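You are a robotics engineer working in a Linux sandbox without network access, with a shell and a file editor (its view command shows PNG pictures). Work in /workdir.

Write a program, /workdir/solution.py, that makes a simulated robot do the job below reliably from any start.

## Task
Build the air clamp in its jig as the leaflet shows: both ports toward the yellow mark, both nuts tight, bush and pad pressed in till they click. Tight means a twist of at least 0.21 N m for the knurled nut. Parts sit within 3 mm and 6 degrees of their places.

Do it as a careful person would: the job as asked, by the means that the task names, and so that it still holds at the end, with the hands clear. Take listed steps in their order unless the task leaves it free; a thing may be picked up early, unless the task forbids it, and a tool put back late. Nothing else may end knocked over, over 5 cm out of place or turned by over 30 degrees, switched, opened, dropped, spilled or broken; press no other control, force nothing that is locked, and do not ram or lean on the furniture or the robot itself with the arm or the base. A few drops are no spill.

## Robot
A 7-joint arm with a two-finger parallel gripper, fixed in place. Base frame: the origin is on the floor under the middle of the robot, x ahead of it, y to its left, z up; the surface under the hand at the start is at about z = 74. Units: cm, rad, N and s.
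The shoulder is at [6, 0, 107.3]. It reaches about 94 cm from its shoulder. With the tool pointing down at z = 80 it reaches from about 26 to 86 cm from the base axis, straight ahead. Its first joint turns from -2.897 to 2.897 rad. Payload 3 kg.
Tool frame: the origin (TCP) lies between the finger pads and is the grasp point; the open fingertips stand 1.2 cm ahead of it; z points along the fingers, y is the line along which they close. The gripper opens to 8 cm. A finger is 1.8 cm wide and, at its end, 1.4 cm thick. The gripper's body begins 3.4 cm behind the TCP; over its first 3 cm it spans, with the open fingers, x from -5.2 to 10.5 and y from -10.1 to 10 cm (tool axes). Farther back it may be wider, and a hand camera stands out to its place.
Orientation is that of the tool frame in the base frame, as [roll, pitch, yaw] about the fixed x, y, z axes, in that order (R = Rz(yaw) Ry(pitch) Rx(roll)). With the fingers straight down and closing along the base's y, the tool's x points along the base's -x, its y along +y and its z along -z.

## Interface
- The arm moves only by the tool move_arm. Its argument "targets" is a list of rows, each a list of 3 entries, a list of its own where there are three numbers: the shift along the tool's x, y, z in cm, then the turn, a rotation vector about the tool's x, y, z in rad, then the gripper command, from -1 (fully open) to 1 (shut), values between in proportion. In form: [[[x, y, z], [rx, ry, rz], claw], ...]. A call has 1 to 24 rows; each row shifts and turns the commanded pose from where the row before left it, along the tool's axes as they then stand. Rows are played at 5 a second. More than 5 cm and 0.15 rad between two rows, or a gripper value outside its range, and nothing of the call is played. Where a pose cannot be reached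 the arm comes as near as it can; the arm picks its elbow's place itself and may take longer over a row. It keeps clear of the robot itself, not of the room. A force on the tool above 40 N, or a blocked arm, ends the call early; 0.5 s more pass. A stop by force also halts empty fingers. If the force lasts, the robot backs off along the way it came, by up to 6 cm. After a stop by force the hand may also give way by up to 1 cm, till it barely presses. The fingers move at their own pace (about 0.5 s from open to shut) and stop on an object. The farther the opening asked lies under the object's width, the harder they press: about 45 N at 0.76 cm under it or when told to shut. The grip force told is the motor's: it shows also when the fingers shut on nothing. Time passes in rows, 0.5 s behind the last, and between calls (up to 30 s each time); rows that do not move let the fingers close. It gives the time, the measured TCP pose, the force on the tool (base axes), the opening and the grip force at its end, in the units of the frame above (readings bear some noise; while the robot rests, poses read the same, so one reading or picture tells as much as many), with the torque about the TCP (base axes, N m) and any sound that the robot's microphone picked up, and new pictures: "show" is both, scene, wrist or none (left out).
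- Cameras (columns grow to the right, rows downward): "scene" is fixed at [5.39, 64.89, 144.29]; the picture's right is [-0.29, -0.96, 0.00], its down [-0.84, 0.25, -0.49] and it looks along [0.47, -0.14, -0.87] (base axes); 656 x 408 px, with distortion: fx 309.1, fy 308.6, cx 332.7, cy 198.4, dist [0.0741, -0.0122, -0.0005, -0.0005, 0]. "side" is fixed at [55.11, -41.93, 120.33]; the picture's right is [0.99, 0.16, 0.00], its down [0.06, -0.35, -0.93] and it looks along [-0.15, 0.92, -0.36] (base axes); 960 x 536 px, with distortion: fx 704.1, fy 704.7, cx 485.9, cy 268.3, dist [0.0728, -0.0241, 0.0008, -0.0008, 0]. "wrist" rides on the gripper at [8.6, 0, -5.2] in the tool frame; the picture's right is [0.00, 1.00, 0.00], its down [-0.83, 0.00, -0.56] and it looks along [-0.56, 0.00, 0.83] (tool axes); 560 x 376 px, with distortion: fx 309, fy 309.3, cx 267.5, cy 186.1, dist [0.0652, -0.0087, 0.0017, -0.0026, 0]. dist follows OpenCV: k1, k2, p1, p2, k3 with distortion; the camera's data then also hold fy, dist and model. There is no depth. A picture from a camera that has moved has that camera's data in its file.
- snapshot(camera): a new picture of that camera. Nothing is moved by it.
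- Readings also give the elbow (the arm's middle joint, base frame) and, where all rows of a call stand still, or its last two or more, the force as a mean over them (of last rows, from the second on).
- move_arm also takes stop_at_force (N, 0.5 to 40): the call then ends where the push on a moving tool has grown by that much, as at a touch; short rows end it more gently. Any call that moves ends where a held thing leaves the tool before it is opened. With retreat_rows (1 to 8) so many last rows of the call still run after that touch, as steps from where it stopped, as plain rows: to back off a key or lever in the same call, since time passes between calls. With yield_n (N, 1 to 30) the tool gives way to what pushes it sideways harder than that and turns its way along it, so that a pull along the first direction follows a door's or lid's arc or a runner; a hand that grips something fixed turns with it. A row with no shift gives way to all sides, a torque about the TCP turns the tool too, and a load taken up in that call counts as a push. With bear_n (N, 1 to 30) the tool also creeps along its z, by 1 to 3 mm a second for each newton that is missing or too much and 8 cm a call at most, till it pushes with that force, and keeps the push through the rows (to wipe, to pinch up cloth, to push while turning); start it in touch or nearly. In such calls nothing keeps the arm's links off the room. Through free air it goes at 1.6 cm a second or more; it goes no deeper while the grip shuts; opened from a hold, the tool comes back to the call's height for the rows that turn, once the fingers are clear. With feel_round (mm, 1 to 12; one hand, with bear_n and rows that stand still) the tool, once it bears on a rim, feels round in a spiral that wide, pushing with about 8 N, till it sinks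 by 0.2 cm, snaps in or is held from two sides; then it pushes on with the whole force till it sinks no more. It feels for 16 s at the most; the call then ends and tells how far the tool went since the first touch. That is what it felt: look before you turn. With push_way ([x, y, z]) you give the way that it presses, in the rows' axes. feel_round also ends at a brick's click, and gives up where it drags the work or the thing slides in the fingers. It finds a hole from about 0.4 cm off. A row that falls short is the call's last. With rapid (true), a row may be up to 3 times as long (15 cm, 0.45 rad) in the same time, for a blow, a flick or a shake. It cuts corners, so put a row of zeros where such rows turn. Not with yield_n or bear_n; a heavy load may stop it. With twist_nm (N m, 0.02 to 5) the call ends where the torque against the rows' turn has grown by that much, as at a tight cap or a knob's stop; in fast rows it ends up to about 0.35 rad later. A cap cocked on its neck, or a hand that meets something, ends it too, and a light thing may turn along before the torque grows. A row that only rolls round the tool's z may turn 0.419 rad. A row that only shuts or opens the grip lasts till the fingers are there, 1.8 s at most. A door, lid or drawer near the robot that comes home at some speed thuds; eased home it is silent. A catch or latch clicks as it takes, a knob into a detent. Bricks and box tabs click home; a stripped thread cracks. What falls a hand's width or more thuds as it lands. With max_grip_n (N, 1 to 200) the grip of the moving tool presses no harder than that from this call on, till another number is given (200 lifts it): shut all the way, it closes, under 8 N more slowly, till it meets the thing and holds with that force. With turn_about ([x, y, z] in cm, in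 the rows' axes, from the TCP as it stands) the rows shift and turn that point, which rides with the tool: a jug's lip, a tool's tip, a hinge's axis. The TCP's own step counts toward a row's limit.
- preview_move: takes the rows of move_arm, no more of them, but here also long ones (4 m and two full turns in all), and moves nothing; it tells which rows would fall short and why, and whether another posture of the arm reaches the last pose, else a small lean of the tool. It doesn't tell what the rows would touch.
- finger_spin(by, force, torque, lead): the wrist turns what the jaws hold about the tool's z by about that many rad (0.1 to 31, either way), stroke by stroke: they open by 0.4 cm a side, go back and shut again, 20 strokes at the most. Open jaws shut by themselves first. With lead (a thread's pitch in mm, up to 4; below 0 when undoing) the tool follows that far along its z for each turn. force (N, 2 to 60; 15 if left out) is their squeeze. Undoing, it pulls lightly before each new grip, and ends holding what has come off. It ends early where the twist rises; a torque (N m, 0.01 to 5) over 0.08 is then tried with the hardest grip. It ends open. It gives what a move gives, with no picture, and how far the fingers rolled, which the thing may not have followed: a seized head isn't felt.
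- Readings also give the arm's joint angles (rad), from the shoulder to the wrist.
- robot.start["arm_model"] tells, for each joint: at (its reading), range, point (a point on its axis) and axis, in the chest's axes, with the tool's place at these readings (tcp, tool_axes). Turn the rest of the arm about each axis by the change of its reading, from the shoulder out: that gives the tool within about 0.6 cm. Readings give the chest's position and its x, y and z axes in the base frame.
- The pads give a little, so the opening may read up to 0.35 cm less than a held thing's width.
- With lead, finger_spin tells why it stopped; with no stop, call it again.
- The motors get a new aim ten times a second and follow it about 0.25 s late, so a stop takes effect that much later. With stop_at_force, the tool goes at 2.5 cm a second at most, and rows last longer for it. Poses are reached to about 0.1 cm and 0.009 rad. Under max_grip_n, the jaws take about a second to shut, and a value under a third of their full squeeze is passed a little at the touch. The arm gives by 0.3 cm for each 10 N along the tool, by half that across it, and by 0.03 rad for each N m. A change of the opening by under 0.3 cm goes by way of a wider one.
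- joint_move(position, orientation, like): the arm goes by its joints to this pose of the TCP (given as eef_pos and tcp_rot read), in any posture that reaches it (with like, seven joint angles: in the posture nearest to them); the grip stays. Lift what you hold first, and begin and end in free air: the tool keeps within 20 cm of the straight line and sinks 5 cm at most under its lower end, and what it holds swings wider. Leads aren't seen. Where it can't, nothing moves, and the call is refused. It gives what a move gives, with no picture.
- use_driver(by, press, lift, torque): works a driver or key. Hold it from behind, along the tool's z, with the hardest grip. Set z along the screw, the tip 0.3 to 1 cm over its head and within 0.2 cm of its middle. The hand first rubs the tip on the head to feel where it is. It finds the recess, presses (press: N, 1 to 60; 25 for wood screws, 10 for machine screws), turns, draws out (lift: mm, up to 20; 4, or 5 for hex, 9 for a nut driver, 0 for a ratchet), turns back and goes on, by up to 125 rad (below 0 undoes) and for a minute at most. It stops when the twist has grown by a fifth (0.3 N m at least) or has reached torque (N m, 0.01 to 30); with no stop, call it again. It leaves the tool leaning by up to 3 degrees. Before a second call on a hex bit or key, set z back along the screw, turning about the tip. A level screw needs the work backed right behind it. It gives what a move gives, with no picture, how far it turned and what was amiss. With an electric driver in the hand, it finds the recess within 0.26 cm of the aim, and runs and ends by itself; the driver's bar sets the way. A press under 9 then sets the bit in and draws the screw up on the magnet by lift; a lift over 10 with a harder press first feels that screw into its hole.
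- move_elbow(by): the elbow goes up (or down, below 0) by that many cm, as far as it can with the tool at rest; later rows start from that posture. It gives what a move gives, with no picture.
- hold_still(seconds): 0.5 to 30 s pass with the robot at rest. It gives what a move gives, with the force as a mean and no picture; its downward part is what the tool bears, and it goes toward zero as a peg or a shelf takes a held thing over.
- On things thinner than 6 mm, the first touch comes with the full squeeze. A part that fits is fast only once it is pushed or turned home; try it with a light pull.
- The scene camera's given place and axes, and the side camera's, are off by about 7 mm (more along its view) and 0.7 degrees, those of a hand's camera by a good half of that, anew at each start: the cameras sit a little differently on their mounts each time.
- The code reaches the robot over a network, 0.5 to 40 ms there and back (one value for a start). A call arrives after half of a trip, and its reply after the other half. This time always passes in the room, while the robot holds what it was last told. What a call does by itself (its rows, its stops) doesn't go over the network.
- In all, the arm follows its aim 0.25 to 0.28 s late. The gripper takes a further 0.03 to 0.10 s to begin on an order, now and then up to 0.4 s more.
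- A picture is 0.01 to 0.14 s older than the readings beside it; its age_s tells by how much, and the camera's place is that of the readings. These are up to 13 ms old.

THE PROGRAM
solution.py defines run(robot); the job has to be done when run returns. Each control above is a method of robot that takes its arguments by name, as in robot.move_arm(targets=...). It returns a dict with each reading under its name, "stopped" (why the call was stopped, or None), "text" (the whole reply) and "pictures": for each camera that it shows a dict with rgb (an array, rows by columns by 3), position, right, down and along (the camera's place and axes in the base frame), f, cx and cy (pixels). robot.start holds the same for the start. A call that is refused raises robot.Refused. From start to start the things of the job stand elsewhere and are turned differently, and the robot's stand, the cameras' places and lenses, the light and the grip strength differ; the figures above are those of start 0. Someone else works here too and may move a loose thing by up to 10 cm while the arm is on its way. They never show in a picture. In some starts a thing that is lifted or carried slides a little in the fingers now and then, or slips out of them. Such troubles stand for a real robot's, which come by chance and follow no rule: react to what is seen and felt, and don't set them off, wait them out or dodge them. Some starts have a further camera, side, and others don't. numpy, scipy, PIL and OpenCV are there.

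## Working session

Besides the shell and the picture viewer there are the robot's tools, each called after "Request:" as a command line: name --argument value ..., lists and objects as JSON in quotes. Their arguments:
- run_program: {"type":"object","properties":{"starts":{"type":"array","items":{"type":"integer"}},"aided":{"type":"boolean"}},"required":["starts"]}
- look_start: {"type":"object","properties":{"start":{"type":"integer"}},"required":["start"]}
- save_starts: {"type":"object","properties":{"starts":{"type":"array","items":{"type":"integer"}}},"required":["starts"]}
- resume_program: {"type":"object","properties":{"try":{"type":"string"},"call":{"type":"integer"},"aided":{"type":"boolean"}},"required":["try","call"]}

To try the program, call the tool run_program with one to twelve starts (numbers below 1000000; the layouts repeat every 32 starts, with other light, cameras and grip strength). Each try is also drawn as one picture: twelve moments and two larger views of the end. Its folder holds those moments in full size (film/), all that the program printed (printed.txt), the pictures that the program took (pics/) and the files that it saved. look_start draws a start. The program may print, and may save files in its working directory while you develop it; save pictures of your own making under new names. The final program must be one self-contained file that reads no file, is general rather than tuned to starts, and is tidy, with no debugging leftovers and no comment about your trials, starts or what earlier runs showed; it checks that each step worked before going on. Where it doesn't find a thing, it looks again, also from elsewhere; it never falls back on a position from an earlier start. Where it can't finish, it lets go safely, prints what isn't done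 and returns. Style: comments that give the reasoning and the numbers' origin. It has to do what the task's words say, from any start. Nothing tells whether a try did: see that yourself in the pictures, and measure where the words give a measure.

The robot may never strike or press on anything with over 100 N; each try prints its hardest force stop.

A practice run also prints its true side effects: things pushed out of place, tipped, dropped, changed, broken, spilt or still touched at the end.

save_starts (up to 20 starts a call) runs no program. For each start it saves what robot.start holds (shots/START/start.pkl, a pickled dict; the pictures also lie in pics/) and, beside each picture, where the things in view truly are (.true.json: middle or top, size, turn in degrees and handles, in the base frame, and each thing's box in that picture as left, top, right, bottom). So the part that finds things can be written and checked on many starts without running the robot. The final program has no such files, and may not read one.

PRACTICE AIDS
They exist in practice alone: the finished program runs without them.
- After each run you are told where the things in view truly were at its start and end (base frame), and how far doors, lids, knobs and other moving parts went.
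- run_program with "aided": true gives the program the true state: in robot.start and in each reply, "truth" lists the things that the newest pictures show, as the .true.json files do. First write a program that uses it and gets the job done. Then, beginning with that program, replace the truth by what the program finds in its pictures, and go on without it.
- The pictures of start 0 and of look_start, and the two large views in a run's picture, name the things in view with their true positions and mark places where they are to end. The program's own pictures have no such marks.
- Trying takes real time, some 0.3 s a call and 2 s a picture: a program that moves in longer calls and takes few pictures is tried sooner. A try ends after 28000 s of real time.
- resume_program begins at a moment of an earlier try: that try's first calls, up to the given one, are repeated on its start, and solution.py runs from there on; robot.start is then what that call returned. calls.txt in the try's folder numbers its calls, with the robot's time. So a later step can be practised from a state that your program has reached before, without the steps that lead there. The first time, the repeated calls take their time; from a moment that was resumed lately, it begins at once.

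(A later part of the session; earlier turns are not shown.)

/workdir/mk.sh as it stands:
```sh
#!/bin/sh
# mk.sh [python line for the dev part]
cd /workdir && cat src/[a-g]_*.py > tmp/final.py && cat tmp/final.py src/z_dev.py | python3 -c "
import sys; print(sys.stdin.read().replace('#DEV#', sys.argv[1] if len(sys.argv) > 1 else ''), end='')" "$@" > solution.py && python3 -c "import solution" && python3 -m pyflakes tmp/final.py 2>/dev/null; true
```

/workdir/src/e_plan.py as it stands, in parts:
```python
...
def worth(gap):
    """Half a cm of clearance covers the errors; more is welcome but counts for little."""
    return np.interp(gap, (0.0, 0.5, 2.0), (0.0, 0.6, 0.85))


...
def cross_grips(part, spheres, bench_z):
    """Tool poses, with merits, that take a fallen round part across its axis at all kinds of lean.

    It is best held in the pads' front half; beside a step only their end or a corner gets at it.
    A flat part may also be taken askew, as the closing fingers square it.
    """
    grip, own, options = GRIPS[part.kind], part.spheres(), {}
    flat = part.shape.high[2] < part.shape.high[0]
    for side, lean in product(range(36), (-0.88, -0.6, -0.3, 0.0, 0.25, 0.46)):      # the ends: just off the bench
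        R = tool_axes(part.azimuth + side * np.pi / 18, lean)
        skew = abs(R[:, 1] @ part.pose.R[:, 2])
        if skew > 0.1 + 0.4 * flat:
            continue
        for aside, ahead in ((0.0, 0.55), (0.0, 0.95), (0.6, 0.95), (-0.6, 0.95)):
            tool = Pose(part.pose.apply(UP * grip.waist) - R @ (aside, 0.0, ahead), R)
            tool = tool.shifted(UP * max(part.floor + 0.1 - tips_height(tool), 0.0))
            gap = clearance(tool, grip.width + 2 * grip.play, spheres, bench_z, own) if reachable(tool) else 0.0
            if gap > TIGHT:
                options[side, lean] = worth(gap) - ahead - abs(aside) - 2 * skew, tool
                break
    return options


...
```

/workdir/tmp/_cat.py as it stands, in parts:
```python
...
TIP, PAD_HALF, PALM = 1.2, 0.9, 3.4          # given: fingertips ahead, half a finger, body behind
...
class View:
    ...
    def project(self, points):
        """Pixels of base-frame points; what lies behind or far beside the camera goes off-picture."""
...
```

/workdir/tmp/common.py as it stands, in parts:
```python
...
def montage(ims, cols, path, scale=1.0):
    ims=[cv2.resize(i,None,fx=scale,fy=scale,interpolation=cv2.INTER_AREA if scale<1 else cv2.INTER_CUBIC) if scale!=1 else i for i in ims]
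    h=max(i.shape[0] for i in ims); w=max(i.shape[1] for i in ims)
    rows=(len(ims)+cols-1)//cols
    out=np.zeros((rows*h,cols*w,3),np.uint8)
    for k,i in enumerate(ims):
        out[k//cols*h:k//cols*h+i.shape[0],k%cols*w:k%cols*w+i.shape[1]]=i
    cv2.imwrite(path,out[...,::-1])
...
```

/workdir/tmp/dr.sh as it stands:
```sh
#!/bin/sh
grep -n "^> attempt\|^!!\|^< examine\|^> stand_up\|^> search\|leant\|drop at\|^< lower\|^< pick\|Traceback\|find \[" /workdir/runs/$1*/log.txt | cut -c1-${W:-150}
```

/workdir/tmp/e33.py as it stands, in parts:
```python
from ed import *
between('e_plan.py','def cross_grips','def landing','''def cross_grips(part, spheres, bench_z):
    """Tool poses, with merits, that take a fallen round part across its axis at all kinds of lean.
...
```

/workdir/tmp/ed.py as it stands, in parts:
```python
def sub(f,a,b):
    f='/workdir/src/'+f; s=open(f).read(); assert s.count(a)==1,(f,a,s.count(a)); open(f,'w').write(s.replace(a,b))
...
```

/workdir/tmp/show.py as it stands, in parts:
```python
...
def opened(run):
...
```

```bash
cd /workdir; awk '/> attempt first ring/,/> attempt barrel/' runs/026_start65/log.txt | cut -c1-230; grep -l "slipped out" runs/*/printed.txt | xargs grep "slipped"
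```

```text
> attempt first ring @30
> make_room ring 0.25 
< make_room  
> pick ring 
   #31 t94 move_arm 2  -> -4.37 -0.03 91.65  F[ 0.  0. -0.]  op 1.37  aim[-0.    0.07  0.06]
   #32 t97 move_arm 10  -> 10.62 -20.02 91.57  F[-0. -0. -0.]  op 3.93  aim[-0.01 -0.1   0.14]
   #33 t99 move_arm 9 {'show': 'wrist'} -> 10.69 -20.12 82.56  F[-0.  1.  0.]  op 3.93  aim[-0.08 -0.01  0.05]
      fit v19/1 ring (10.63 -20.42 74.02 | yaw 45.2 tilt 0.0 0.0) d[-0.    0.02  0.  ] sup 0.85/1.00 
   #34 t104 move_arm 20 {'stop_at_force': 6.0, 'show': 'wrist'} -> 10.61 -20.14 75.63  F[0. 0. 0.]  op 3.93  aim[-0.02  0.03 -0.02]
      fit v20/2 ring (10.61 -20.41 74.02 | yaw 45.3 tilt 0.0 0.0) d[-0.01  0.01  0.  ] sup 0.97/1.00 
   #35 t105 move_arm 3  -> 10.61 -20.14 75.63  F[ 0.  0. -0.]  op 2.85  aim[-0.02  0.03 -0.02]
   #36 t107 move_arm 7 {'show': 'wrist'} -> 10.52 -20.14 78.66  F[-1. -1. -0.]  op 2.85  aim[ 0.08  0.03 -0.05]
      fit v21/1 ring (10.51 -20.37 77.07 | yaw 45.3 tilt -0.3 -1.9) d[-0.02  0.   -0.04] sup 0.95/0.82 hand [-1.04  0.02  1.22]
      fit v21/1 ring (10.50 -20.39 77.05 | yaw 45.3 tilt 0.0 -0.1) d[-0.02  0.01 -0.02] sup 0.98/0.81 hand [-1.05  0.04  1.24]
< pick held (10.50 -20.39 77.05 | yaw 45.3 tilt 0.0 -0.1) 
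> line_up 78.25 
   #37 t109 move_arm 7  -> 10.52 -20.11 92.97  F[-0. -0. -0.]  op 2.85  aim[ 0.08 -0.   -0.12]
   #38 t115 move_arm 24  -> 2.26 -2.98 92.87  F[ 0.  0. -0.]  op 2.85  aim[-0.08  0.01 -0.02]
   #39 t116 move_arm 6  -> -0.08 -0.27 92.81  F[-1.  0.  0.]  op 2.85  aim[0.07 0.03 0.04]
   elbow [27.25, 0.73, 131.77] -> [27.64, 0.75, 132.01] [-0.229, 0.513, 0.771, 1.997, -2.826, 0.04, -0.78] -> [-0.227, 0.511, 0.77, 1.997, -2.824, 0.04, -0.782]
   #40 t117 move_elbow 0 {'by': 20.0} -> -0.12 -0.28 92.78  F[-1.  0.  0.] h-1.57 Mz0.00 op 2.85 out of reach, approached as far as the arm can: row 1 aim[0.11 0.04 0.07]
   #41 t120 move_arm 10 {'show': 'wrist'} -> -0.15 -0.22 82.75  F[-1.  0.  0.]  op 2.85  aim[ 0.13 -0.02  0.1 ]
      fit v22/1 ring (-0.11 0.01 81.12 | yaw -140.0 tilt -0.0 2.3) d[-0.02 -0.01  0.  ] sup 0.94/0.82 hand [-1.07  0.02  1.25]
      fit v22/1 ring (-0.12 0.03 81.14 | yaw -140.0 tilt -0.0 0.1) d[ 0.01 -0.01  0.01] sup 0.95/0.81 hand [-1.04  0.02  1.25]
      fit v22/1 rear block (0.06 -0.00 75.05 | yaw -0.1 tilt 0.0 0.0) d[ 0.02 -0.03  0.  ] sup 0.95/0.45 
   #42 t122 move_arm 12 {'stop_at_force': 6.0, 'show': 'wrist'} -> -0.00 -0.36 80.47  F[-0.  0.  2.]  op 0.01 stopped in row 9: the force on the tool changed by as much as was asked; the commanded pose now lies on the row's line, 
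!! line_up the ring touched something above its place
> let_go 0.20 
   #43 t123 move_arm 2  -> -0.00 -0.36 80.46  F[-1. -0. -0.]  op 3.41  aim[0.02 0.11 0.01]
   #44 t127 move_arm 17 {'stop_at_force': 10.0, 'show': 'wrist'} -> -0.02 -0.28 85.69  F[ 0. -1.  0.]  op 3.41  aim[ 0.04  0.02 -0.22]
> confirm ring 
      fit v23/1 ring (0.07 0.03 77.65 | yaw -0.0 tilt 0.0 0.0) d[ 0.03  0.02 -0.  ] sup 0.41/0.81 
   #45 t131 move_arm 10  -> 0.07 -0.34 109.01  F[0. 1. 1.]  op 3.41  aim[-0.06  0.09  0.01]
   elbow [18.7, 4.95, 136.98] -> [8.39, 2.15, 139.77] [0.318, 0.178, 0.099, 1.888, -2.335, -0.37, -1.035] -> [0.56, -0.157, 0.037, 2.201, 0.009, 1.096, -0.005]
   #46 t134 joint_move 0  -> -2.02 -11.60 108.96  F[-1.  0. -0.] h1.38 Mz-0.02 op 3.41  aim[ 2.03 11.34  0.06]
   #47 t136 move_arm 2  -> -2.01 -11.63 109.04  F[ 0. -0.  0.]  op 3.41  aim[-0.01  0.04 -0.08]
   #48 t138 move_arm 8  -> -0.57 0.81 95.91  F[ 0. -0. -0.]  op 3.41  aim[ 0.05  0.24 -0.22]
   #49 t140 move_arm 4 {'show': 'wrist'} -> -0.56 0.80 95.95  F[0. 0. 1.]  op 3.41  aim[ 0.04  0.25 -0.26]
      fit v24/2 ring (0.21 0.00 77.64 | yaw -0.0 tilt 0.0 0.0) d[ 0.07 -0.12 -0.  ] sup 0.35/0.88 
   #50 t140 move_arm 2  -> -0.57 0.80 95.94  F[0. 0. 0.]  op 3.41  aim[ 0.02  0.08 -0.07]
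   #51 t144 move_arm 16  -> -0.83 -0.54 95.62  F[0. 0. 0.]  op 3.41  aim[ 0.03 -0.08  0.07]
   #52 t146 move_arm 4 {'show': 'wrist'} -> -0.84 -0.53 95.60  F[ 0. -1.  0.]  op 3.41  aim[ 0.04 -0.09  0.09]
      fit v25/3 ring (0.25 0.01 77.64 | yaw -0.0 tilt 0.0 0.0) d[ 0.03 -0.03 -0.  ] sup 0.49/0.90 
> attempt barrel @52
```

```bash
cd /workdir; cat runs/026_start65/printed.txt; grep -H "^!! attempt\|^!! pick\|^!! line_up\|^!! set_down\|^!! lower" runs/0{15,16,17,18,19,20,21,22,26}*/log.txt | cut -c1-170; grep -H "left the\|leaves\|left " runs/0{15,16,17,18,19,20,21,22,26}*/log.txt | cut -c1-260
```

```text
barrel: stopped on the way: stopped in row 7: the held thing left the tool; the commanded pose is now the measured one.
barrel: stopped on the way: out of reach.
barrel: stopped on the way: out of reach.
barrel: stopped on the way: out of reach.
))])
        ^^^^^^^^^^^^^^^^^^^^^^^^^^^^^^^^^^^^^^^^^^^^^^^^^^^^^^^^^^^^^^^^^^^^^^^^^^^^^^^
  File "solution.py", line 2017, in call
    r = f(**k); _N[0] += 1
    return self._answer()
           ~~~~~~~~~~~~^^
Refused: it found no way there; nothing moved

runs/015_start45/log.txt:!! pick the pad is not where it was
runs/015_start46/log.txt:!! pick the spacer is not where it was
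runs/015_start47/log.txt:!! line_up stopped on the way: stopped in row 8: the held thing left the tool; the commanded pose is now the measured one
runs/015_start47/log.txt:!! pick the nut is not where it was
runs/015_start47/log.txt:!! pick the nut is not where it was
runs/015_start47/log.txt:!! pick the fingers missed the nut
runs/015_start47/log.txt:!! pick the fingers missed the nut
runs/015_start47/log.txt:!! pick the fingers missed the nut
runs/015_start47/log.txt:!! attempt the fingers missed the nut
runs/016_start48/log.txt:!! attempt there is no room for the hand at the nut
runs/017_start51/log.txt:!! attempt it went wrong too often
runs/018_start53/log.txt:!! attempt there is no way to put the bush down
runs/019_start55/log.txt:!! pick the barrel is not where it was
runs/019_start55/log.txt:!! set_down stopped on the way: stopped in row 7: the held thing left the tool; the commanded pose is now the measured one
runs/019_start55/log.txt:!! attempt not found: spacer
runs/022_start47/log.txt:!! line_up stopped on the way: stopped in row 7: the held thing left the tool; the commanded pose is now the measured one
runs/022_start47/log.txt:!! pick the spacer is not where it was
runs/022_start53/log.txt:!! pick the ring is not where it was
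runs/026_start65/log.txt:!! line_up the ring touched something above its place
runs/026_start65/log.txt:!! line_up stopped on the way: stopped in row 7: the held thing left the tool; the commanded pose is now the measured one
runs/026_start65/log.txt:!! set_down stopped on the way: out of reach
runs/026_start65/log.txt:!! set_down stopped on the way: out of reach
runs/026_start65/log.txt:!! set_down stopped on the way: out of reach
runs/026_start68/log.txt:!! pick the bush is not where it was
runs/026_start69/log.txt:!! pick the spacer is not where it was
runs/026_start70/log.txt:!! pick the ring is not where it was
runs/026_start72/log.txt:!! pick the spacer is not where it was
runs/015_start47/log.txt:   #170 t446 move_arm 8  -> 5.51 -15.64 94.61  F[-0.  0.  1.]  op 0.00 stopped in row 8: the held thing left the tool; the commanded pose is now the measured one 
runs/015_start47/log.txt:!! line_up stopped on the way: stopped in row 8: the held thing left the tool; the commanded pose is now the measured one
runs/019_start55/log.txt:   #137 t334 move_arm 7  -> -7.66 -13.59 94.35  F[ 1. -0.  1.]  op 0.02 heard: thud, thud | stopped in row 7: the held thing left the tool; the commanded pose is now the measured one 
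runs/019_start55/log.txt:!! set_down stopped on the way: stopped in row 7: the held thing left the tool; the commanded pose is now the measured one
runs/019_start55/log.txt:!! stand_up stopped on the way: stopped in row 7: the held thing left the tool; the commanded pose is now the measured one
runs/019_start55/log.txt:!! recover stopped on the way: stopped in row 7: the held thing left the tool; the commanded pose is now the measured one
runs/022_start47/log.txt:   #73 t202 move_arm 7  -> -28.93 -1.58 102.88  F[1. 0. 0.]  op 0.03 stopped in row 7: the held thing left the tool; the commanded pose is now the measured one 
runs/022_start47/log.txt:!! line_up stopped on the way: stopped in row 7: the held thing left the tool; the commanded pose is now the measured one
runs/026_start65/log.txt:   #60 t163 move_arm 7  -> -15.60 12.50 96.87  F[-1.  1.  2.]  op 0.00 stopped in row 7: the held thing left the tool; the commanded pose is now the measured one 
runs/026_start65/log.txt:!! line_up stopped on the way: stopped in row 7: the held thing left the tool; the commanded pose is now the measured one
```

```bash
cd /workdir/tmp; cat > e34.py <<'E'
from ed import *
sub('e_plan.py','((0.0, 0.55), (0.0, 0.95), (0.6, 0.95), (-0.6, 0.95))','((0.0, 0.55), (0.0, 0.95), (0.6, 0.95), (-0.6, 0.95), (0.0, TIP))')
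sub('e_plan.py','worth(gap) - ahead - abs(aside) - 2 * skew','worth(gap) - ahead ** 2 - abs(aside) / 2 - 2 * skew')
E
python3 e34.py; python3 t34.py; cd ..; ./mk.sh "Assembly.steps = lambda self: [('w%d'%n, partial(_wdrop, self, n)) for n in (0,1)]"
```

```text
024_start48 (19, 20, 21) places [[59.3, 48.0, 74.8], [60.3, 43.8, 74.8]] -> middle [58.75 48.44 74.99] tilt 0.00 floor 74.79 sup 0.72/0.73 options 7 best [(np.float64(0.46), -0.15), (np.float64(0.58), 0.0)] 6.5s
024_start52 (22, 23, 24) places [[58.2, 39.2, 75.0], [58.7, 41.9, 74.0]] -> middle [58.32 41.5  74.71] tilt 0.55 floor 73.94 sup 0.78/0.97 options 7 best [(np.float64(-0.6), (0, -0.3)), (np.float64(-0.6), (18, 0.25))] landing tilt 0.01 hold [-0.6   0.    0.95] 9.3s
024_start58 (22, 23, 24) places [[51.9, 56.1, 74.0], [50.9, 55.4, 74.8]] -> middle [51.45 55.74 74.87] tilt 0.67 floor 74.00 sup 0.88/0.98 options 1 best [(np.float64(-1.35), (35, 0.0))] landing tilt 0.21 hold [ 0.  -0.   1.2] 7.4s
024_start44 (38, 39, 40) places [[53.6, 50.4, 75.0], [56.6, 52.9, 74.0]] -> middle [56.66 53.52 74.66] tilt 0.45 floor 73.98 sup 0.79/1.00 options 15 best [(np.float64(-0.29), (16, 0.25)), (np.float64(-0.22), (16, 0.0))] landing tilt 0.01 hold [-0.6   0.    0.95] 8.7s
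024_start44 (22, 23, 24) places [[64.2, 60.3, 74.0], [63.8, 56.0, 74.8]] -> middle [64.19 60.36 74.2 ] tilt 0.00 floor 74.00 sup 0.92/1.00 options 3 best [(np.float64(0.26), -0.45), (np.float64(0.43), 0.3)] 1.9s
026_start65 (23, 24, 25) places [[54.9, 36.7, 77.0]] -> middle [55.45 36.33 78.06] tilt 0.39 floor 77.12 sup 0.94/0.97 options 0 best [] 10.3s
024_start52 (25, 26, 27) places [[40.5, 33.0, 74.0]] ->  3.6s
026_start65 (32, 33, 34) places [[44.8, 52.9, 74.0], [54.1, 44.6, 74.0]] -> middle [46.84 53.62 76.35] tilt 1.57 floor 74.02 sup 0.86/1.00 options 8 best [(np.float64(0.49), (0, 0.0)), (np.float64(0.49), (18, 0.0))] landing tilt 0.12 hold [-0.    0.    0.55] 10.1s
```

Request:
run_program --starts '[48,52,58,44]'

```text
start 48: the program ran to its end; ended at 292 s after 117 calls; force stops 1, the hardest at 40 N; side effects: none; picture: runs/028_start48/film.png
truly, at the start (base frame, cm): rear end block middle [35.4, 64.3, 80.6], turned -69.0 degrees; buffer ring middle [53.3, 58.6, 74.4], turned -64.0 degrees; cylinder barrel middle [24.5, 52.3, 78.0], turned -63.0 degrees; piston rod middle [44.1, 54.0, 80.3], turned -62.0 degrees; stroke spacer middle [38.2, 34.2, 75.0], turned 10.0 degrees; buffer ring middle [33.9, 46.7, 74.4], turned -126.0 degrees; front end block middle [58.1, 20.1, 75.3], turned 45.0 degrees; flat washer middle [56.9, 49.1, 76.0], turned -49.0 degrees; flat washer middle [59.8, 45.8, 76.0], turned -49.0 degrees; rod bush middle [41.2, 45.2, 75.1], turned -33.0 degrees; pressure pad middle [50.3, 51.0, 75.0], turned -109.0 degrees; knurled nut middle [61.1, 8.3, 74.9], turned -143.0 degrees; knurled nut middle [41.2, 26.8, 74.9], turned 78.0 degrees; washer holder middle [58.4, 47.5, 75.2], turned -49.0 degrees
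truly, at the end (base frame, cm): rear end block middle [35.4, 64.3, 80.6], turned -69.0 degrees; buffer ring middle [53.3, 58.6, 74.4], turned -64.0 degrees; cylinder barrel middle [24.5, 52.3, 78.0], turned -63.0 degrees; piston rod middle [44.1, 54.0, 80.3], turned -62.0 degrees; stroke spacer middle [38.2, 34.2, 75.0], turned 10.0 degrees; buffer ring middle [33.9, 46.7, 74.4], turned -126.0 degrees; front end block middle [58.1, 20.1, 75.3], turned 45.0 degrees; flat washer middle [29.3, 39.6, 74.2], turned 28.0 degrees; flat washer middle [70.1, 15.9, 74.2], turned -65.0 degrees; rod bush middle [41.2, 45.2, 75.1], turned -33.0 degrees; pressure pad middle [50.3, 51.0, 75.0], turned -109.0 degrees; knurled nut middle [61.1, 8.3, 74.9], turned -143.0 degrees; knurled nut middle [41.2, 26.8, 74.9], turned 78.0 degrees; washer holder middle [58.4, 47.4, 75.2], turned -49.0 degrees
w0: dropped on purpose.
w1: dropped on purpose.

start 52: the program ran to its end; ended at 669 s after 241 calls; force stops 0; side effects: none; picture: runs/028_start52/film.png
truly, at the start (base frame, cm): rear end block middle [44.1, 59.7, 80.6], turned -36.0 degrees; buffer ring middle [52.4, 27.7, 74.4], turned -162.0 degrees; cylinder barrel middle [23.7, 63.1, 78.0], turned 12.0 degrees; piston rod middle [26.7, 51.0, 80.3], turned 35.0 degrees; stroke spacer middle [65.4, 33.9, 75.0], turned 123.0 degrees; buffer ring middle [52.4, 20.3, 74.4], turned -139.0 degrees; front end block middle [77.0, 29.2, 75.3], turned -55.0 degrees; flat washer middle [61.9, 47.1, 76.0], turned -49.0 degrees; flat washer middle [64.8, 43.8, 76.0], turned -49.0 degrees; rod bush middle [35.8, 49.0, 75.1], turned -141.0 degrees; pressure pad middle [67.6, 17.0, 75.0], turned 93.0 degrees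; knurled nut middle [39.1, 33.1, 74.9], turned -158.0 degrees; knurled nut middle [60.5, 36.9, 74.9], turned 114.0 degrees
truly, at the end (base frame, cm): rear end block middle [44.1, 59.7, 80.6], turned -36.0 degrees; buffer ring middle [52.4, 27.7, 74.4], turned -162.0 degrees; cylinder barrel middle [23.7, 63.1, 78.0], turned 12.0 degrees; piston rod middle [26.7, 51.0, 80.3], turned 35.0 degrees; stroke spacer middle [65.4, 33.9, 75.0], turned 123.0 degrees; buffer ring middle [52.4, 20.3, 74.4], turned -139.0 degrees; front end block middle [77.0, 29.2, 75.3], turned -55.0 degrees; flat washer middle [61.9, 47.1, 76.0], turned -49.0 degrees; flat washer middle [74.0, 36.0, 75.1], turned -68.0 degrees; rod bush middle [35.8, 49.0, 75.1], turned -141.0 degrees; pressure pad middle [67.6, 17.0, 75.0], turned 93.0 degrees; knurled nut middle [39.1, 33.1, 74.9], turned -158.0 degrees; knurled nut middle [60.5, 36.9, 74.9], turned 114.0 degrees; washer holder middle [63.3, 45.5, 75.2], turned -49.0 degrees; leaflet middle [65.8, 68.2, 87.3], turned -37.0 degrees
w0: dropped on purpose.
Stopped: not found: washer. Not done: w0, w1.

start 58: the program ran to its end; ended at 287 s after 116 calls; force stops 0; side effects: none; picture: runs/028_start58/film.png
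truly, at the start (base frame, cm): rear end block middle [35.7, 68.3, 80.6], turned -171.0 degrees; buffer ring middle [55.1, 28.7, 74.4], turned 21.0 degrees; cylinder barrel middle [32.6, 37.5, 78.0], turned -172.0 degrees; piston rod middle [19.1, 49.0, 80.3], turned -12.0 degrees; stroke spacer middle [39.1, 54.6, 75.0], turned -82.0 degrees; buffer ring middle [47.4, 20.8, 74.4], turned 69.0 degrees; front end block middle [68.3, 26.2, 75.3], turned 39.0 degrees; flat washer middle [48.3, 55.7, 76.0], turned -40.0 degrees; flat washer middle [51.7, 52.8, 76.0], turned -40.0 degrees; rod bush middle [43.0, 35.5, 75.1], turned 76.0 degrees; pressure pad middle [44.1, 25.1, 75.0], turned 46.0 degrees; knurled nut middle [75.3, 19.8, 74.9], turned 28.0 degrees; knurled nut middle [52.0, 13.7, 74.9], turned 24.0 degrees; washer holder middle [50.0, 54.2, 75.2], turned -40.0 degrees
truly, at the end (base frame, cm): rear end block middle [35.7, 68.3, 80.6], turned -171.0 degrees; buffer ring middle [55.1, 28.7, 74.4], turned 21.0 degrees; cylinder barrel middle [32.6, 37.5, 78.0], turned -172.0 degrees; piston rod middle [19.1, 49.0, 80.3], turned -12.0 degrees; stroke spacer middle [39.1, 54.6, 75.0], turned -82.0 degrees; buffer ring middle [47.4, 20.8, 74.4], turned 69.0 degrees; front end block middle [68.3, 26.2, 75.3], turned 39.0 degrees; flat washer middle [62.3, 13.9, 74.2], turned -47.0 degrees; flat washer middle [29.3, 48.8, 74.2], turned -13.0 degrees; rod bush middle [43.0, 35.5, 75.1], turned 76.0 degrees; pressure pad middle [44.1, 25.1, 75.0], turned 46.0 degrees; knurled nut middle [75.3, 19.8, 74.9], turned 28.0 degrees; knurled nut middle [52.0, 13.7, 74.9], turned 24.0 degrees
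w0: dropped on purpose.
w1: dropped on purpose.

start 44: the program ran to its end; ended at 294 s after 122 calls; force stops 0; side effects: none; picture: runs/028_start44/film.png
truly, at the start (base frame, cm): rear end block middle [29.2, 43.0, 80.6], turned 90.0 degrees; buffer ring middle [45.2, 66.1, 74.4], turned -59.0 degrees; cylinder barrel middle [40.9, 47.1, 78.0], turned 150.0 degrees; piston rod middle [49.0, 30.2, 80.3], turned -173.0 degrees; stroke spacer middle [51.2, 51.2, 75.0], turned 84.0 degrees; buffer ring middle [44.4, 53.5, 74.4], turned 8.0 degrees; front end block middle [74.2, 28.8, 75.3], turned -130.0 degrees; flat washer middle [57.9, 55.9, 76.0], turned -5.0 degrees; flat washer middle [62.2, 55.5, 76.0], turned -5.0 degrees; rod bush middle [60.9, 26.7, 75.1], turned 85.0 degrees; pressure pad middle [51.7, 23.9, 75.0], turned 86.0 degrees; knurled nut middle [46.1, 42.6, 74.9], turned -20.0 degrees; knurled nut middle [66.1, 32.8, 74.9], turned -8.0 degrees
truly, at the end (base frame, cm): rear end block middle [29.2, 43.0, 80.6], turned 90.0 degrees; buffer ring middle [45.2, 66.1, 74.4], turned -59.0 degrees; cylinder barrel middle [40.9, 47.1, 78.0], turned 150.0 degrees; piston rod middle [49.0, 30.2, 80.3], turned -173.0 degrees; stroke spacer middle [51.2, 51.2, 75.0], turned 84.0 degrees; buffer ring middle [44.4, 53.5, 74.4], turned 8.0 degrees; front end block middle [74.2, 28.8, 75.3], turned -130.0 degrees; flat washer middle [61.3, 55.4, 75.9], turned -150.0 degrees; flat washer middle [66.1, 15.4, 74.2], turned -138.0 degrees; rod bush middle [60.9, 26.7, 75.1], turned 85.0 degrees; pressure pad middle [51.7, 23.9, 75.0], turned 86.0 degrees; knurled nut middle [46.1, 42.6, 74.9], turned -20.0 degrees; knurled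 nut middle [66.1, 32.8, 74.9], turned -8.0 degrees
w0: dropped on purpose.
w1: dropped on purpose.
```

```bash
cd /workdir; for s in 48 52 44; do echo == $s; W=170 tmp/dr.sh 028_start$s; done; grep -n "40 N\|above 40\|force on the tool" runs/028_start48/log.txt | cut -c1-250
```

```text
== 48
18:> attempt w0 @14
33:< pick held (-0.56 9.63 78.89 | yaw 176.1 tilt -1.5 -2.5) 
34:   drop at 6.7396530453688985 0.06539017311150566
41:> search 
46:      find [] -> []
60:      find ['washer'] -> [('washer', '(5.89 12.51 74.01 | yaw 45.1 tilt 0.0 0.0)')]
72:< examine ('washer', '(5.83 12.54 74.01 | yaw 45.2 tilt 0.0 0.0)', 'tilt 0.00 az 0.00') v24
88:< pick held (5.89 12.60 76.95 | yaw 45.2 tilt 0.1 0.0) 
97:< lower held (27.78 -4.13 74.03 | yaw 89.4 tilt -0.1 -0.2) False
101:> attempt w1 @63
117:< pick held (-5.34 9.87 78.81 | yaw 175.9 tilt -0.1 0.0) 
118:   drop at 2.853254574440782 0.7895624065459945
125:> search 
130:      find [] -> []
144:      find ['washer'] -> [('washer', '(-9.82 11.53 74.01 | yaw 44.9 tilt 0.0 0.0)')]
156:< examine ('washer', '(-9.86 11.53 74.01 | yaw 45.2 tilt 0.0 0.0)', 'tilt 0.00 az 0.00') v40
173:< pick held (-9.90 11.40 76.83 | yaw 44.9 tilt -0.2 -0.1) 
182:< lower held (-17.91 -16.31 73.98 | yaw -15.5 tilt 0.1 0.1) True
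== 52
18:> attempt w0 @14
32:< pick held (9.21 11.76 78.78 | yaw 176.4 tilt 0.0 0.0) 
33:   drop at 6.172805804414123 0.5692811917734958
40:> search 
45:      find [] -> []
57:      find ['washer'] -> []
69:< examine None v24
81:< examine None v27
93:< examine None v30
105:      find [] -> []
119:      find ['washer'] -> []
131:< examine None v43
143:< examine None v46
155:< examine None v49
167:      find [] -> []
168:      find ['washer'] -> [('washer', '(21.53 13.44 73.99 | yaw 45.2 tilt 0.0 0.0)')]
180:< examine None v55
194:< examine None v58
206:< examine None v61
218:      find [] -> []
219:      find ['washer'] -> []
232:< examine None v71
244:< examine None v74
263:< examine None v77
275:      find [] -> []
276:      find ['washer'] -> [('washer', '(4.98 -35.15 73.99 | yaw 45.0 tilt 0.0 0.0)')]
286:< examine None v86
298:< examine None v89
310:< examine None v92
312:!! search not found: washer
313:!! recover not found: washer
314:!! attempt not found: washer
== 44
18:> attempt w0 @14
35:< pick held (-5.74 13.20 78.75 | yaw -140.1 tilt 0.0 0.0) 
36:   drop at 3.8089657847534664 0.8024927419894143
43:> search 
51:      find [] -> []
63:      find ['washer'] -> [('washer', '(-14.17 13.65 73.99 | yaw 44.9 tilt 0.0 0.0)')]
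75:< examine ('washer', '(-14.24 13.70 73.99 | yaw 44.9 tilt 0.0 0.0)', 'tilt 0.00 az 0.00') v24
90:< pick held (-14.35 13.83 77.16 | yaw 44.7 tilt -1.5 1.5) 
99:< lower held (25.45 -12.32 74.20 | yaw 29.3 tilt -0.1 0.2) False
103:> attempt w1 @65
120:< pick held (-9.17 10.34 78.75 | yaw -140.2 tilt 0.0 0.0) 
121:   drop at 4.070385170042186 0.8558855627187211
128:> search 
134:      find [] -> []
148:      find ['washer'] -> [('washer', '(25.29 -11.95 73.99 | yaw 45.5 tilt 0.0 0.0)')]
162:< examine ('washer', '(25.33 -12.03 73.99 | yaw 45.4 tilt 0.0 0.0)', 'tilt 0.00 az 0.00') v40
178:< pick held (25.22 -12.03 76.83 | yaw 45.6 tilt 0.1 0.0) 
187:< lower held (25.32 -12.32 74.14 | yaw 49.3 tilt 0.0 0.1) False
84:   #56 t155 move_arm 3  -> 5.82 12.64 75.23  F[0. 1. 1.]  op 2.17 stops so far: 1, the hardest at 40 N | stopped in row 1: the force on the tool passed its limit at 40 N (the readings are from after the stop); the commanded pose is now the measure
85:   #57 t157 move_arm 7 {'show': 'wrist'} -> 5.89 12.64 78.17  F[ 0. -0. -1.]  op 2.14 stops so far: 1, the hardest at 40 N aim[-0.06 -0.01  0.06]
90:   #58 t158 move_arm 2  -> 5.89 12.65 78.17  F[-0. -0.  1.]  op 2.14 stops so far: 1, the hardest at 40 N aim[-0.07 -0.01  0.06]
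91:   #59 t160 move_arm 10  -> 27.73 -4.05 78.21  F[ 0.  0. -0.]  op 2.14 stops so far: 1, the hardest at 40 N aim[ 0.07 -0.13  0.02]
92:   #60 t162 move_arm 4 {'show': 'wrist'} -> 27.73 -4.05 77.20  F[-0. -1. -0.]  op 2.14 stops so far: 1, the hardest at 40 N aim[ 0.07 -0.13  0.03]
96:   #61 t165 move_arm 13 {'stop_at_force': 4.0} -> 27.78 -4.13 75.25  F[0. 0. 1.]  op 2.14 stops so far: 1, the hardest at 40 N aim[-0.04  0.05 -0.03]
99:   #62 t166 move_arm 2  -> 27.78 -4.14 75.25  F[-0. -0. -0.]  op 3.23 stops so far: 1, the hardest at 40 N aim[-0.03  0.05 -0.03]
100:   #63 t170 move_arm 17 {'stop_at_force': 10.0, 'show': 'wrist'} -> 27.71 -4.12 80.20  F[ 0.  0. -0.]  op 3.23 stops so far: 1, the hardest at 40 N aim[0.03 0.03 0.02]
105:   #64 t172 move_arm 3  -> 27.74 -4.06 83.95  F[-0.  0. -1.]  op 3.23 stops so far: 1, the hardest at 40 N aim[ 0.01 -0.02  0.13]
106:   #65 t175 move_arm 13  -> -5.01 9.91 84.04  F[ 0. -0. -0.]  op 3.23 stops so far: 1, the hardest at 40 N aim[-0.02  0.06  0.04]
107:   #66 t176 move_arm 4 {'show': 'wrist'} -> -4.97 9.91 84.05  F[-0. -0. -0.]  op 3.23 stops so far: 1, the hardest at 40 N aim[-0.06  0.06  0.03]
109:   #67 t181 move_arm 21 {'stop_at_force': 6.0, 'show': 'wrist'} -> -5.00 9.88 76.93  F[ 0. -0. -0.]  op 3.23 stops so far: 1, the hardest at 40 N aim[-0.04  0.08 -0.07]
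111:   #68 t183 move_arm 3  -> -4.96 9.95 76.95  F[-1.  0. -1.]  op 3.23 stops so far: 1, the hardest at 40 N aim[-0.11  0.06 -0.14]
112:   #69 t184 move_arm 3  -> -4.96 9.95 76.85  F[-0.  0. -0.]  op 3.23 stops so far: 1, the hardest at 40 N aim[-0.17  0.06 -0.11]
113:   #70 t185 move_arm 3  -> -4.96 9.95 76.86  F[-0.  1.  0.]  op 2.19 stops so far: 1, the hardest at 40 N aim[-0.17  0.06 -0.12]
114:   #71 t187 move_arm 7 {'show': 'wrist'} -> -5.20 9.88 79.86  F[-0.  0. -0.]  op 2.19 stops so far: 1, the hardest at 40 N aim[ 0.07  0.13 -0.12]
119:   #72 t188 move_arm 3  -> -6.00 10.45 82.77  F[-0. -1. -1.]  op 2.19 stops so far: 1, the hardest at 40 N aim[ 0.16 -0.11 -0.18]
120:   #73 t190 move_arm 4  -> -5.99 10.45 82.76  F[ 0. -0. -0.]  op 3.99 stops so far: 1, the hardest at 40 N aim[ 0.15 -0.1  -0.17]
121:   #74 t191 move_arm 2  -> -6.01 10.28 86.83  F[ 1. -0. -0.]  op 3.99 stops so far: 1, the hardest at 40 N aim[ 0.17  0.06 -0.24]
124:   #75 t192 move_arm 3  -> -6.01 10.31 86.82  F[-0.  0.  1.]  op 3.99 stops so far: 1, the hardest at 40 N aim[ 0.17  0.03 -0.23]
126:   #76 t194 move_arm 7  -> -5.78 10.05 104.25  F[ 0.  0. -1.]  op 3.99 stops so far: 1, the hardest at 40 N aim[-0.06  0.3  -0.24]
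127:   #77 t198 move_arm 19 {'show': 'wrist'} -> 4.92 3.29 104.10  F[ 0.  0. -0.]  op 3.99 stops so far: 1, the hardest at 40 N aim[ 0.    0.04 -0.09]
128:   #78 t200 move_arm 7 {'show': 'wrist'} -> -6.10 -1.79 104.24  F[-0. -0.  1.]  op 3.99 stops so far: 1, the hardest at 40 N aim[ 0.06  0.07 -0.23]
129:   #79 t202 move_arm 7 {'show': 'wrist'} -> -16.76 3.31 104.21  F[0. 0. 0.]  op 3.99 stops so far: 1, the hardest at 40 N aim[-0.21  0.07 -0.2 ]
132:   #80 t203 move_arm 2  -> -16.77 3.30 104.21  F[ 0.  0. -1.]  op 3.99 stops so far: 1, the hardest at 40 N aim[-0.06  0.03 -0.06]
133:   #81 t206 move_arm 13  -> -5.45 8.14 93.72  F[ 0. -0. -2.]  op 7.97 stops so far: 1, the hardest at 40 N aim[-0.05  0.06  0.29]
134:   #82 t208 move_arm 8 {'show': 'wrist'} -> -5.45 8.14 87.01  F[ 1.  0. -0.]  op 7.97 stops so far: 1, the hardest at 40 N aim[-0.05  0.06  0.23]
135:   #83 t209 move_arm 2  -> -5.47 8.14 87.09  F[ 0. -0.  0.]  op 7.97 stops so far: 1, the hardest at 40 N aim[0.   0.02 0.15]
136:   #84 t214 move_arm 19  -> -0.61 7.85 87.10  F[ 1. -0.  0.]  op 7.97 stops so far: 1, the hardest at 40 N aim[ 0.14 -0.05  0.14]
137:   #85 t215 move_arm 4 {'show': 'wrist'} -> -0.62 7.87 87.11  F[1. 0. 0.]  op 7.97 stops so far: 1, the hardest at 40 N aim[ 0.15 -0.07  0.13]
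138:   #86 t216 move_arm 2  -> -0.63 7.86 87.20  F[ 0. -1.  0.]  op 7.97 stops so far: 1, the hardest at 40 N aim[ 0.05 -0.01  0.04]
139:   #87 t220 move_arm 19  -> -1.81 12.71 87.13  F[-1.  1.  0.]  op 7.97 stops so far: 1, the hardest at 40 N aim[ 0.09 -0.02  0.11]
141:   #88 t222 move_elbow 0 {'by': 20.0} -> -1.77 12.70 87.10  F[-0. -0. -1.] h-1.96 Mz0.02 op 7.97 out of reach, approached as far as the arm can: row 1 | stops so far: 1, the hardest at 40 N aim[ 0.05 -0.    0.14]
142:   #89 t223 move_arm 4 {'show': 'wrist'} -> -1.76 12.70 87.10  F[-1.  1.  0.]  op 7.97 stops so far: 1, the hardest at 40 N aim[ 0.04 -0.01  0.14]
146:   #90 t226 move_arm 2  -> -1.76 12.70 87.10  F[0. 0. 0.]  op 7.97 stops so far: 1, the hardest at 40 N aim[0.01 0.   0.04]
147:   #91 t232 move_arm 24  -> -9.67 10.55 87.21  F[-0.  0.  0.]  op 7.97 stops so far: 1, the hardest at 40 N aim[ 0.06  0.01 -0.07]
148:   #92 t234 move_arm 12  -> -12.61 9.48 87.21  F[ 1. -0.  0.]  op 7.97 stops so far: 1, the hardest at 40 N aim[ 0.    0.   -0.07]
149:   #93 t236 move_arm 4 {'show': 'wrist'} -> -12.57 9.47 86.91  F[ 1. -0.  0.]  op 7.97 stops so far: 1, the hardest at 40 N aim[-0.03  0.01 -0.08]
150:   #94 t237 move_arm 2  -> -12.57 9.47 86.91  F[-0.  0.  1.]  op 7.97 stops so far: 1, the hardest at 40 N aim[-0.01  0.   -0.03]
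151:   #95 t241 move_arm 19  -> -6.99 9.55 86.92  F[-1.  0.  0.]  op 7.97 stops so far: 1, the hardest at 40 N aim[ 0.01  0.01 -0.04]
152:   #96 t242 move_arm 4 {'show': 'wrist'} -> -7.00 9.53 86.82  F[ 0. -0.  0.]  op 7.97 stops so far: 1, the hardest at 40 N aim[0.02 0.03 0.01]
153:   #97 t244 move_arm 2  -> -7.00 9.53 86.82  F[0. 0. 0.]  op 7.97 stops so far: 1, the hardest at 40 N aim[0.01 0.01 0.01]
154:   #98 t248 move_arm 19  -> -8.87 14.83 86.73  F[-0.  0. -0.]  op 7.97 stops so far: 1, the hardest at 40 N aim[-0.01  0.02  0.1 ]
155:   #99 t249 move_arm 4 {'show': 'wrist'} -> -8.87 14.83 86.74  F[-1. -0.  1.]  op 7.97 stops so far: 1, the hardest at 40 N aim[-0.01  0.02  0.09]
157:   #100 t253 move_arm 7  -> -8.85 14.94 104.19  F[-0.  1. -0.]  op 7.97 stops so far: 1, the hardest at 40 N aim[-0.02 -0.1  -0.18]
161:   #101 t256 move_arm 2  -> -8.86 14.95 104.15  F[ 0. -0.  0.]  op 7.97 stops so far: 1, the hardest at 40 N aim[-0.02 -0.11 -0.14]
162:   #102 t258 move_arm 8  -> -9.90 11.54 94.04  F[ 2. -0. -0.]  op 3.32 stops so far: 1, the hardest at 40 N aim[ 0.04 -0.01 -0.03]
163:   #103 t260 move_arm 11 {'show': 'wrist'} -> -10.08 11.66 81.94  F[ 0.  0. -0.]  op 3.32 stops so far: 1, the hardest at 40 N aim[ 0.22 -0.13  0.34]
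165:   #104 t265 move_arm 20 {'stop_at_force': 6.0, 'show': 'wrist'} -> -9.94 11.43 75.42  F[-1. -0.  1.]  op 3.32 stops so far: 1, the hardest at 40 N aim[ 0.06  0.08 -0.14]
167:   #105 t266 move_arm 3  -> -9.90 11.51 75.42  F[-1.  0. -0.]  op 3.32 stops so far: 1, the hardest at 40 N aim[ 0.06  0.06 -0.24]
168:   #106 t268 move_arm 3  -> -9.80 11.48 75.31  F[-0.  0. -0.]  op 3.32 stops so far: 1, the hardest at 40 N aim[-0.02  0.09 -0.23]
169:   #107 t269 move_arm 3  -> -9.80 11.48 75.31  F[-0. -1. -0.]  op 2.18 stops so far: 1, the hardest at 40 N aim[-0.02  0.09 -0.23]
170:   #108 t271 move_arm 7 {'show': 'wrist'} -> -9.82 11.48 78.13  F[ 0. -1. -0.]  op 2.18 stops so far: 1, the hardest at 40 N aim[-0.01  0.09 -0.05]
175:   #109 t273 move_arm 6  -> -9.62 11.33 90.35  F[ 1.  0. -1.]  op 2.18 stops so far: 1, the hardest at 40 N aim[-0.21  0.24 -0.27]
176:   #110 t275 move_arm 11  -> -17.59 -16.38 90.30  F[ 1.  0. -0.]  op 2.18 stops so far: 1, the hardest at 40 N aim[-0.25  0.06 -0.22]
177:   #111 t278 move_arm 11 {'show': 'wrist'} -> -17.69 -16.29 77.63  F[1. 0. 0.]  op 2.18 stops so far: 1, the hardest at 40 N aim[-0.14 -0.03 -0.32]
181:   #112 t281 move_arm 14 {'stop_at_force': 4.0} -> -17.79 -16.34 75.28  F[ 0.  0. -1.]  op 2.18 stops so far: 1, the hardest at 40 N | stopped in row 13: the force on the tool changed by as much as was asked; the commanded pose now lies on the ro
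184:   #113 t283 move_arm 2  -> -17.79 -16.34 75.28  F[-0.  0. -0.]  op 3.33 stops so far: 1, the hardest at 40 N aim[0.06 0.03 0.  ]
185:   #114 t286 move_arm 17 {'stop_at_force': 10.0, 'show': 'wrist'} -> -17.77 -16.21 80.30  F[-0.  1.  1.]  op 3.33 stops so far: 1, the hardest at 40 N aim[ 0.04 -0.09 -0.02]
188:   #115 t288 move_arm 3  -> -17.77 -16.21 80.30  F[-0. -0.  1.]  op 3.33 stops so far: 1, the hardest at 40 N aim[ 0.04 -0.09 -0.02]
189:   #116 t289 move_arm 3  -> -17.77 -16.21 80.30  F[ 0. -0.  0.]  op 4.16 stops so far: 1, the hardest at 40 N aim[ 0.04 -0.09 -0.02]
190:   #117 t292 move_arm 10  -> -17.69 -16.33 104.05  F[-1.  0. -0.]  op 4.16 stops so far: 1, the hardest at 40 N aim[-0.04  0.03 -0.04]
```

View /workdir/runs/028_start52/film.png

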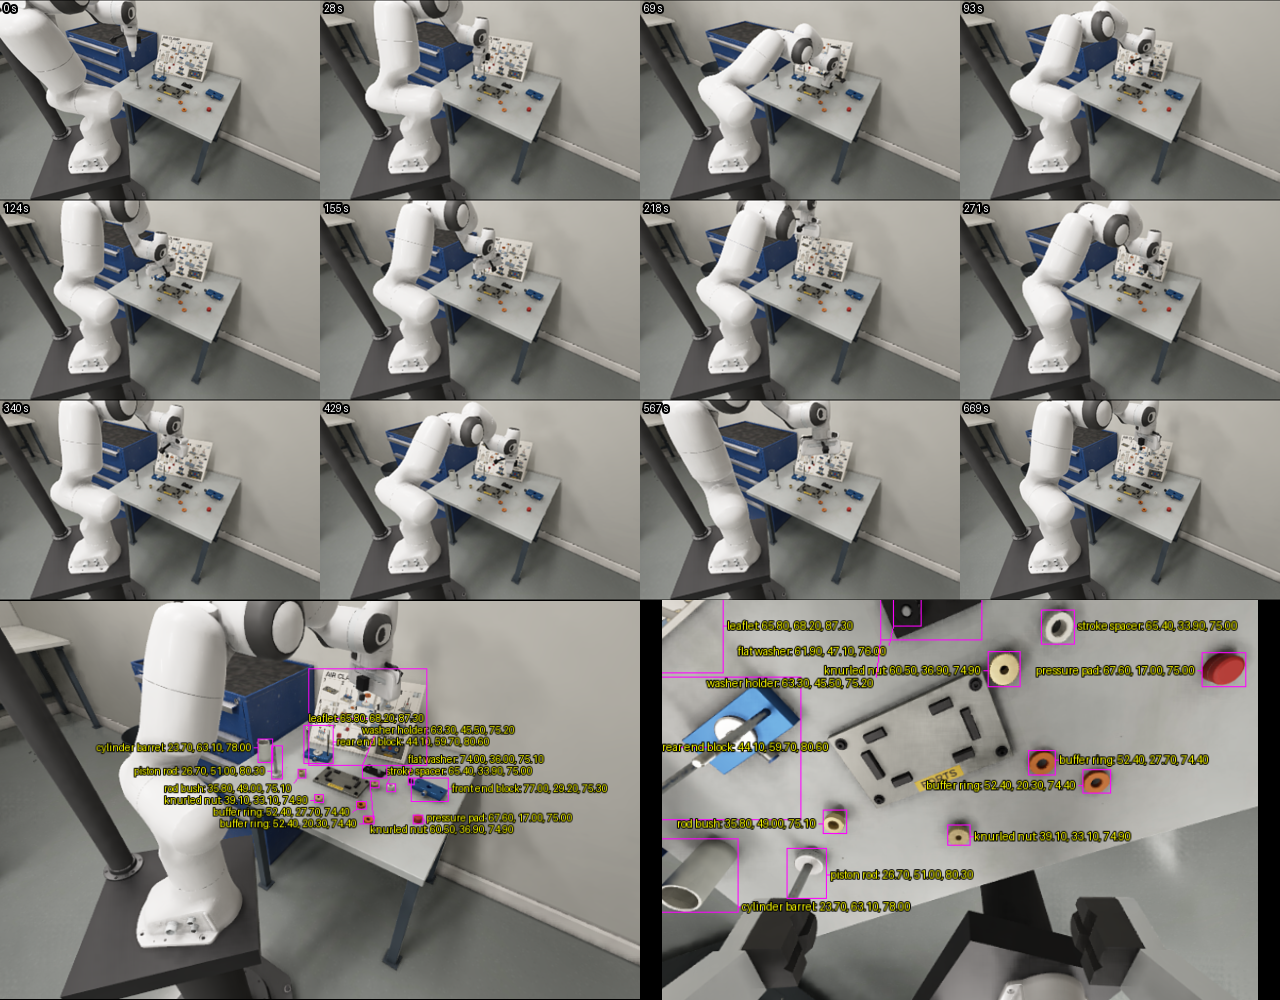

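```bash
cd /workdir; sed -n 76,88p runs/028_start48/log.txt | cut -c1-200; sed -n 128,165p runs/028_start44/log.txt | grep -v "move_arm" | cut -c1-200; cd tmp; cat t21.py; cat show.py
```

```text
> pick washer 
   #51 t140 move_arm 2  -> 7.71 15.43 103.92  F[-0.  1.  1.]  op 7.98  aim[-0.1   0.15  0.09]
   #52 t145 move_arm 24  -> 6.12 12.96 95.31  F[ 1. -0.  0.]  op 3.32  aim[-0.04  0.02  0.14]
   #53 t147 move_arm 6  -> 5.75 12.52 93.95  F[-1. -0. -0.]  op 3.32  aim[0.07 0.02 0.06]
   #54 t149 move_arm 11 {'show': 'wrist'} -> 5.65 12.41 82.24  F[ 1. -1. -0.]  op 3.32  aim[0.17 0.13 0.04]
      fit v25/1 washer (5.82 12.55 74.01 | yaw 45.2 tilt 0.0 0.0) d[0.   0.01 0.  ] sup 0.90/1.00 
   #55 t154 move_arm 20 {'stop_at_force': 6.0, 'show': 'wrist'} -> 5.82 12.64 75.23  F[-1.  1.  2.]  op 3.32  aim[-0.   -0.09  0.05]
      fit v26/2 washer (5.84 12.57 74.01 | yaw 45.2 tilt 0.0 0.0) d[0.03 0.01 0.  ] sup 0.89/1.00 
   #56 t155 move_arm 3  -> 5.82 12.64 75.23  F[0. 1. 1.]  op 2.17 stops so far: 1, the hardest at 40 N | stopped in row 1: the force on the tool passed its limit at 40 N (the readings are from after t
   #57 t157 move_arm 7 {'show': 'wrist'} -> 5.89 12.64 78.17  F[ 0. -0. -1.]  op 2.14 stops so far: 1, the hardest at 40 N aim[-0.06 -0.01  0.06]
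      fit v27/1 washer (5.87 12.69 76.88 | yaw 45.2 tilt -1.3 0.1) d[-0.09  0.07  0.07] sup 0.91/0.74 hand [-0.04  0.04  1.29]
      fit v27/1 washer (5.89 12.60 76.95 | yaw 45.2 tilt 0.1 0.0) d[-0.02  0.01 -0.  ] sup 0.89/0.74 hand [ 0.03 -0.02  1.22]
< pick held (5.89 12.60 76.95 | yaw 45.2 tilt 0.1 0.0) 
> search 
      find [] -> []
> check_pegs 
   elbow [31.73, 13.91, 121.23] -> [26.38, 19.52, 123.86] [0.333, 0.909, 0.63, 1.447, -0.857, 0.756, -2.316] -> [0.735, 0.785, 0.094, 1.494, -0.284, 0.599, -2.595]
   #92 t227 move_elbow 0 {'by': 20.0} -> -7.53 11.00 87.74  F[-0. -1.  0.] h-1.90 Mz-0.01 op 8.00 out of reach, approached as far as the arm can: row 1 aim[0.16 0.07 0.02]
      fit v37/3 holder (-7.35 11.85 73.99 | yaw -140.4 tilt 0.0 0.0) d[0.05 0.   0.  ] sup 0.83/1.00 
      find ['washer'] -> [('washer', '(25.29 -11.95 73.99 | yaw 45.5 tilt 0.0 0.0)')]
> examine washer 
   elbow [22.76, 16.08, 130.43] -> [24.23, 11.31, 132.0] [1.005, 0.581, -0.738, 1.976, 0.548, 0.796, 0.693] -> [0.726, 0.483, -0.436, 1.991, 0.302, 0.731, 0.85]
   #97 t241 move_elbow 0 {'by': 20.0} -> 21.77 -11.91 87.67  F[-1. -1. -0.] h0.04 Mz0.03 op 8.00 out of reach, approached as far as the arm can: row 1 aim[0.09 0.08 0.06]
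< examine ('washer', '(25.33 -12.03 73.99 | yaw 45.4 tilt 0.0 0.0)', 'tilt 0.00 az 0.00') v40
   recovered washer None (25.33 -12.03 73.99 | yaw 45.4 tilt 0.0 0.0)
> restage washer 
from show import *
D,get=opened(sys.argv[1]); ims=[]
for n in sys.argv[2:]:
    im=D['views'][int(n)]['reading']['pictures']['wrist']['rgb'].copy()
    cv2.putText(im,str(n),(4,18),0,0.6,(255,255,0),2); ims.append(im)
montage(ims,3,'o.png')
"""show.py RUNDIR zoom v1 v2 ... : overlays of the fits made in these views"""
from common import *
g=load('a','b','c'); globals().update(g)
def opened(run):
    D=pickle.load(open(glob.glob(f'/workdir/runs/{run}*/log.pkl')[0],'rb'))
    mount=Mount.__new__(Mount); mount.pose=Pose(*D['mount'])
    def mk(k,h,p,R):
        q=Part(k,Pose(p,R)); q.held=h; return q
    def get(n):
        e=D['views'][n]; parts=[mk(*x) for x in e['parts']]; fits={}
        for x in e['fits']: fits[x[0],x[1]]=mk(*x)
        fits=list(fits.values())
        held=[f for f in fits if f.held] or [p for p in parts if p.held]
        v=View(e['reading'],mount,held[0] if held else None); v.n=n
        others=[p for p in parts if not any(f.kind==p.kind and f.held==p.held and np.linalg.norm(f.pose.p-p.pose.p)<2 for f in fits)]+fits
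        return v,fits,others
    return D,get
if __name__=='__main__':
    D,get=opened(sys.argv[1]); ims=[]; size=int(sys.argv[2])
    for n in sys.argv[3:]:
        full=n.endswith('f'); n=int(n.rstrip('f')); v,fits,others=get(n)
        if full or not fits: im=overlay(g,v,others,others,zoom=size/376,box=(0,0,560,376))
        else:
            px=np.vstack([Match(f,v,others,2).pixels if Match(f,v,others,2).count else np.array([[280,188]]) for f in fits[:1]])
            c=(px.min(0)+px.max(0))/2; r=min(187,max(30,(px.max(0)-px.min(0)).max()/2+22)); c=np.clip(c,r,(560-r,376-r))
            im=overlay(g,v,fits,others,zoom=size/(2*r),box=tuple(np.r_[c-r,c+r].astype(int)))
        cv2.putText(im,str(n),(4,18),0,0.6,(255,255,0),2); ims.append(im)
    montage(ims,max(1,1700//max(i.shape[1] for i in ims)),'/workdir/tmp/o.png')
```

```bash
cd /workdir/tmp; cat > t36.py <<'E'
from show import *
ims=[]
def crop(run,ns,pt,r=45):
    D,get=opened(run)
    for n in ns:
        v,_,_=get(n); c=np.clip(v.project(np.array(pt)),r,(560-r,376-r)).astype(int)
        im=(np.clip(v.image,0,1.5)**0.6*190).clip(0,255).astype(np.uint8)[c[1]-r:c[1]+r,c[0]-r:c[0]+r]
        im=cv2.resize(im,(400,400),interpolation=cv2.INTER_CUBIC); cv2.putText(im,str(n),(4,18),0,0.6,(255,255,0),2); ims.append(im)
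crop('028_start44',(35,36,37),(61.3,55.4,75.9),60)
crop('028_start52',(53,54,55),(74,36,75.1),60)
montage(ims,3,'o.png')
E
python3 t36.py
```

```text
(no output)
```

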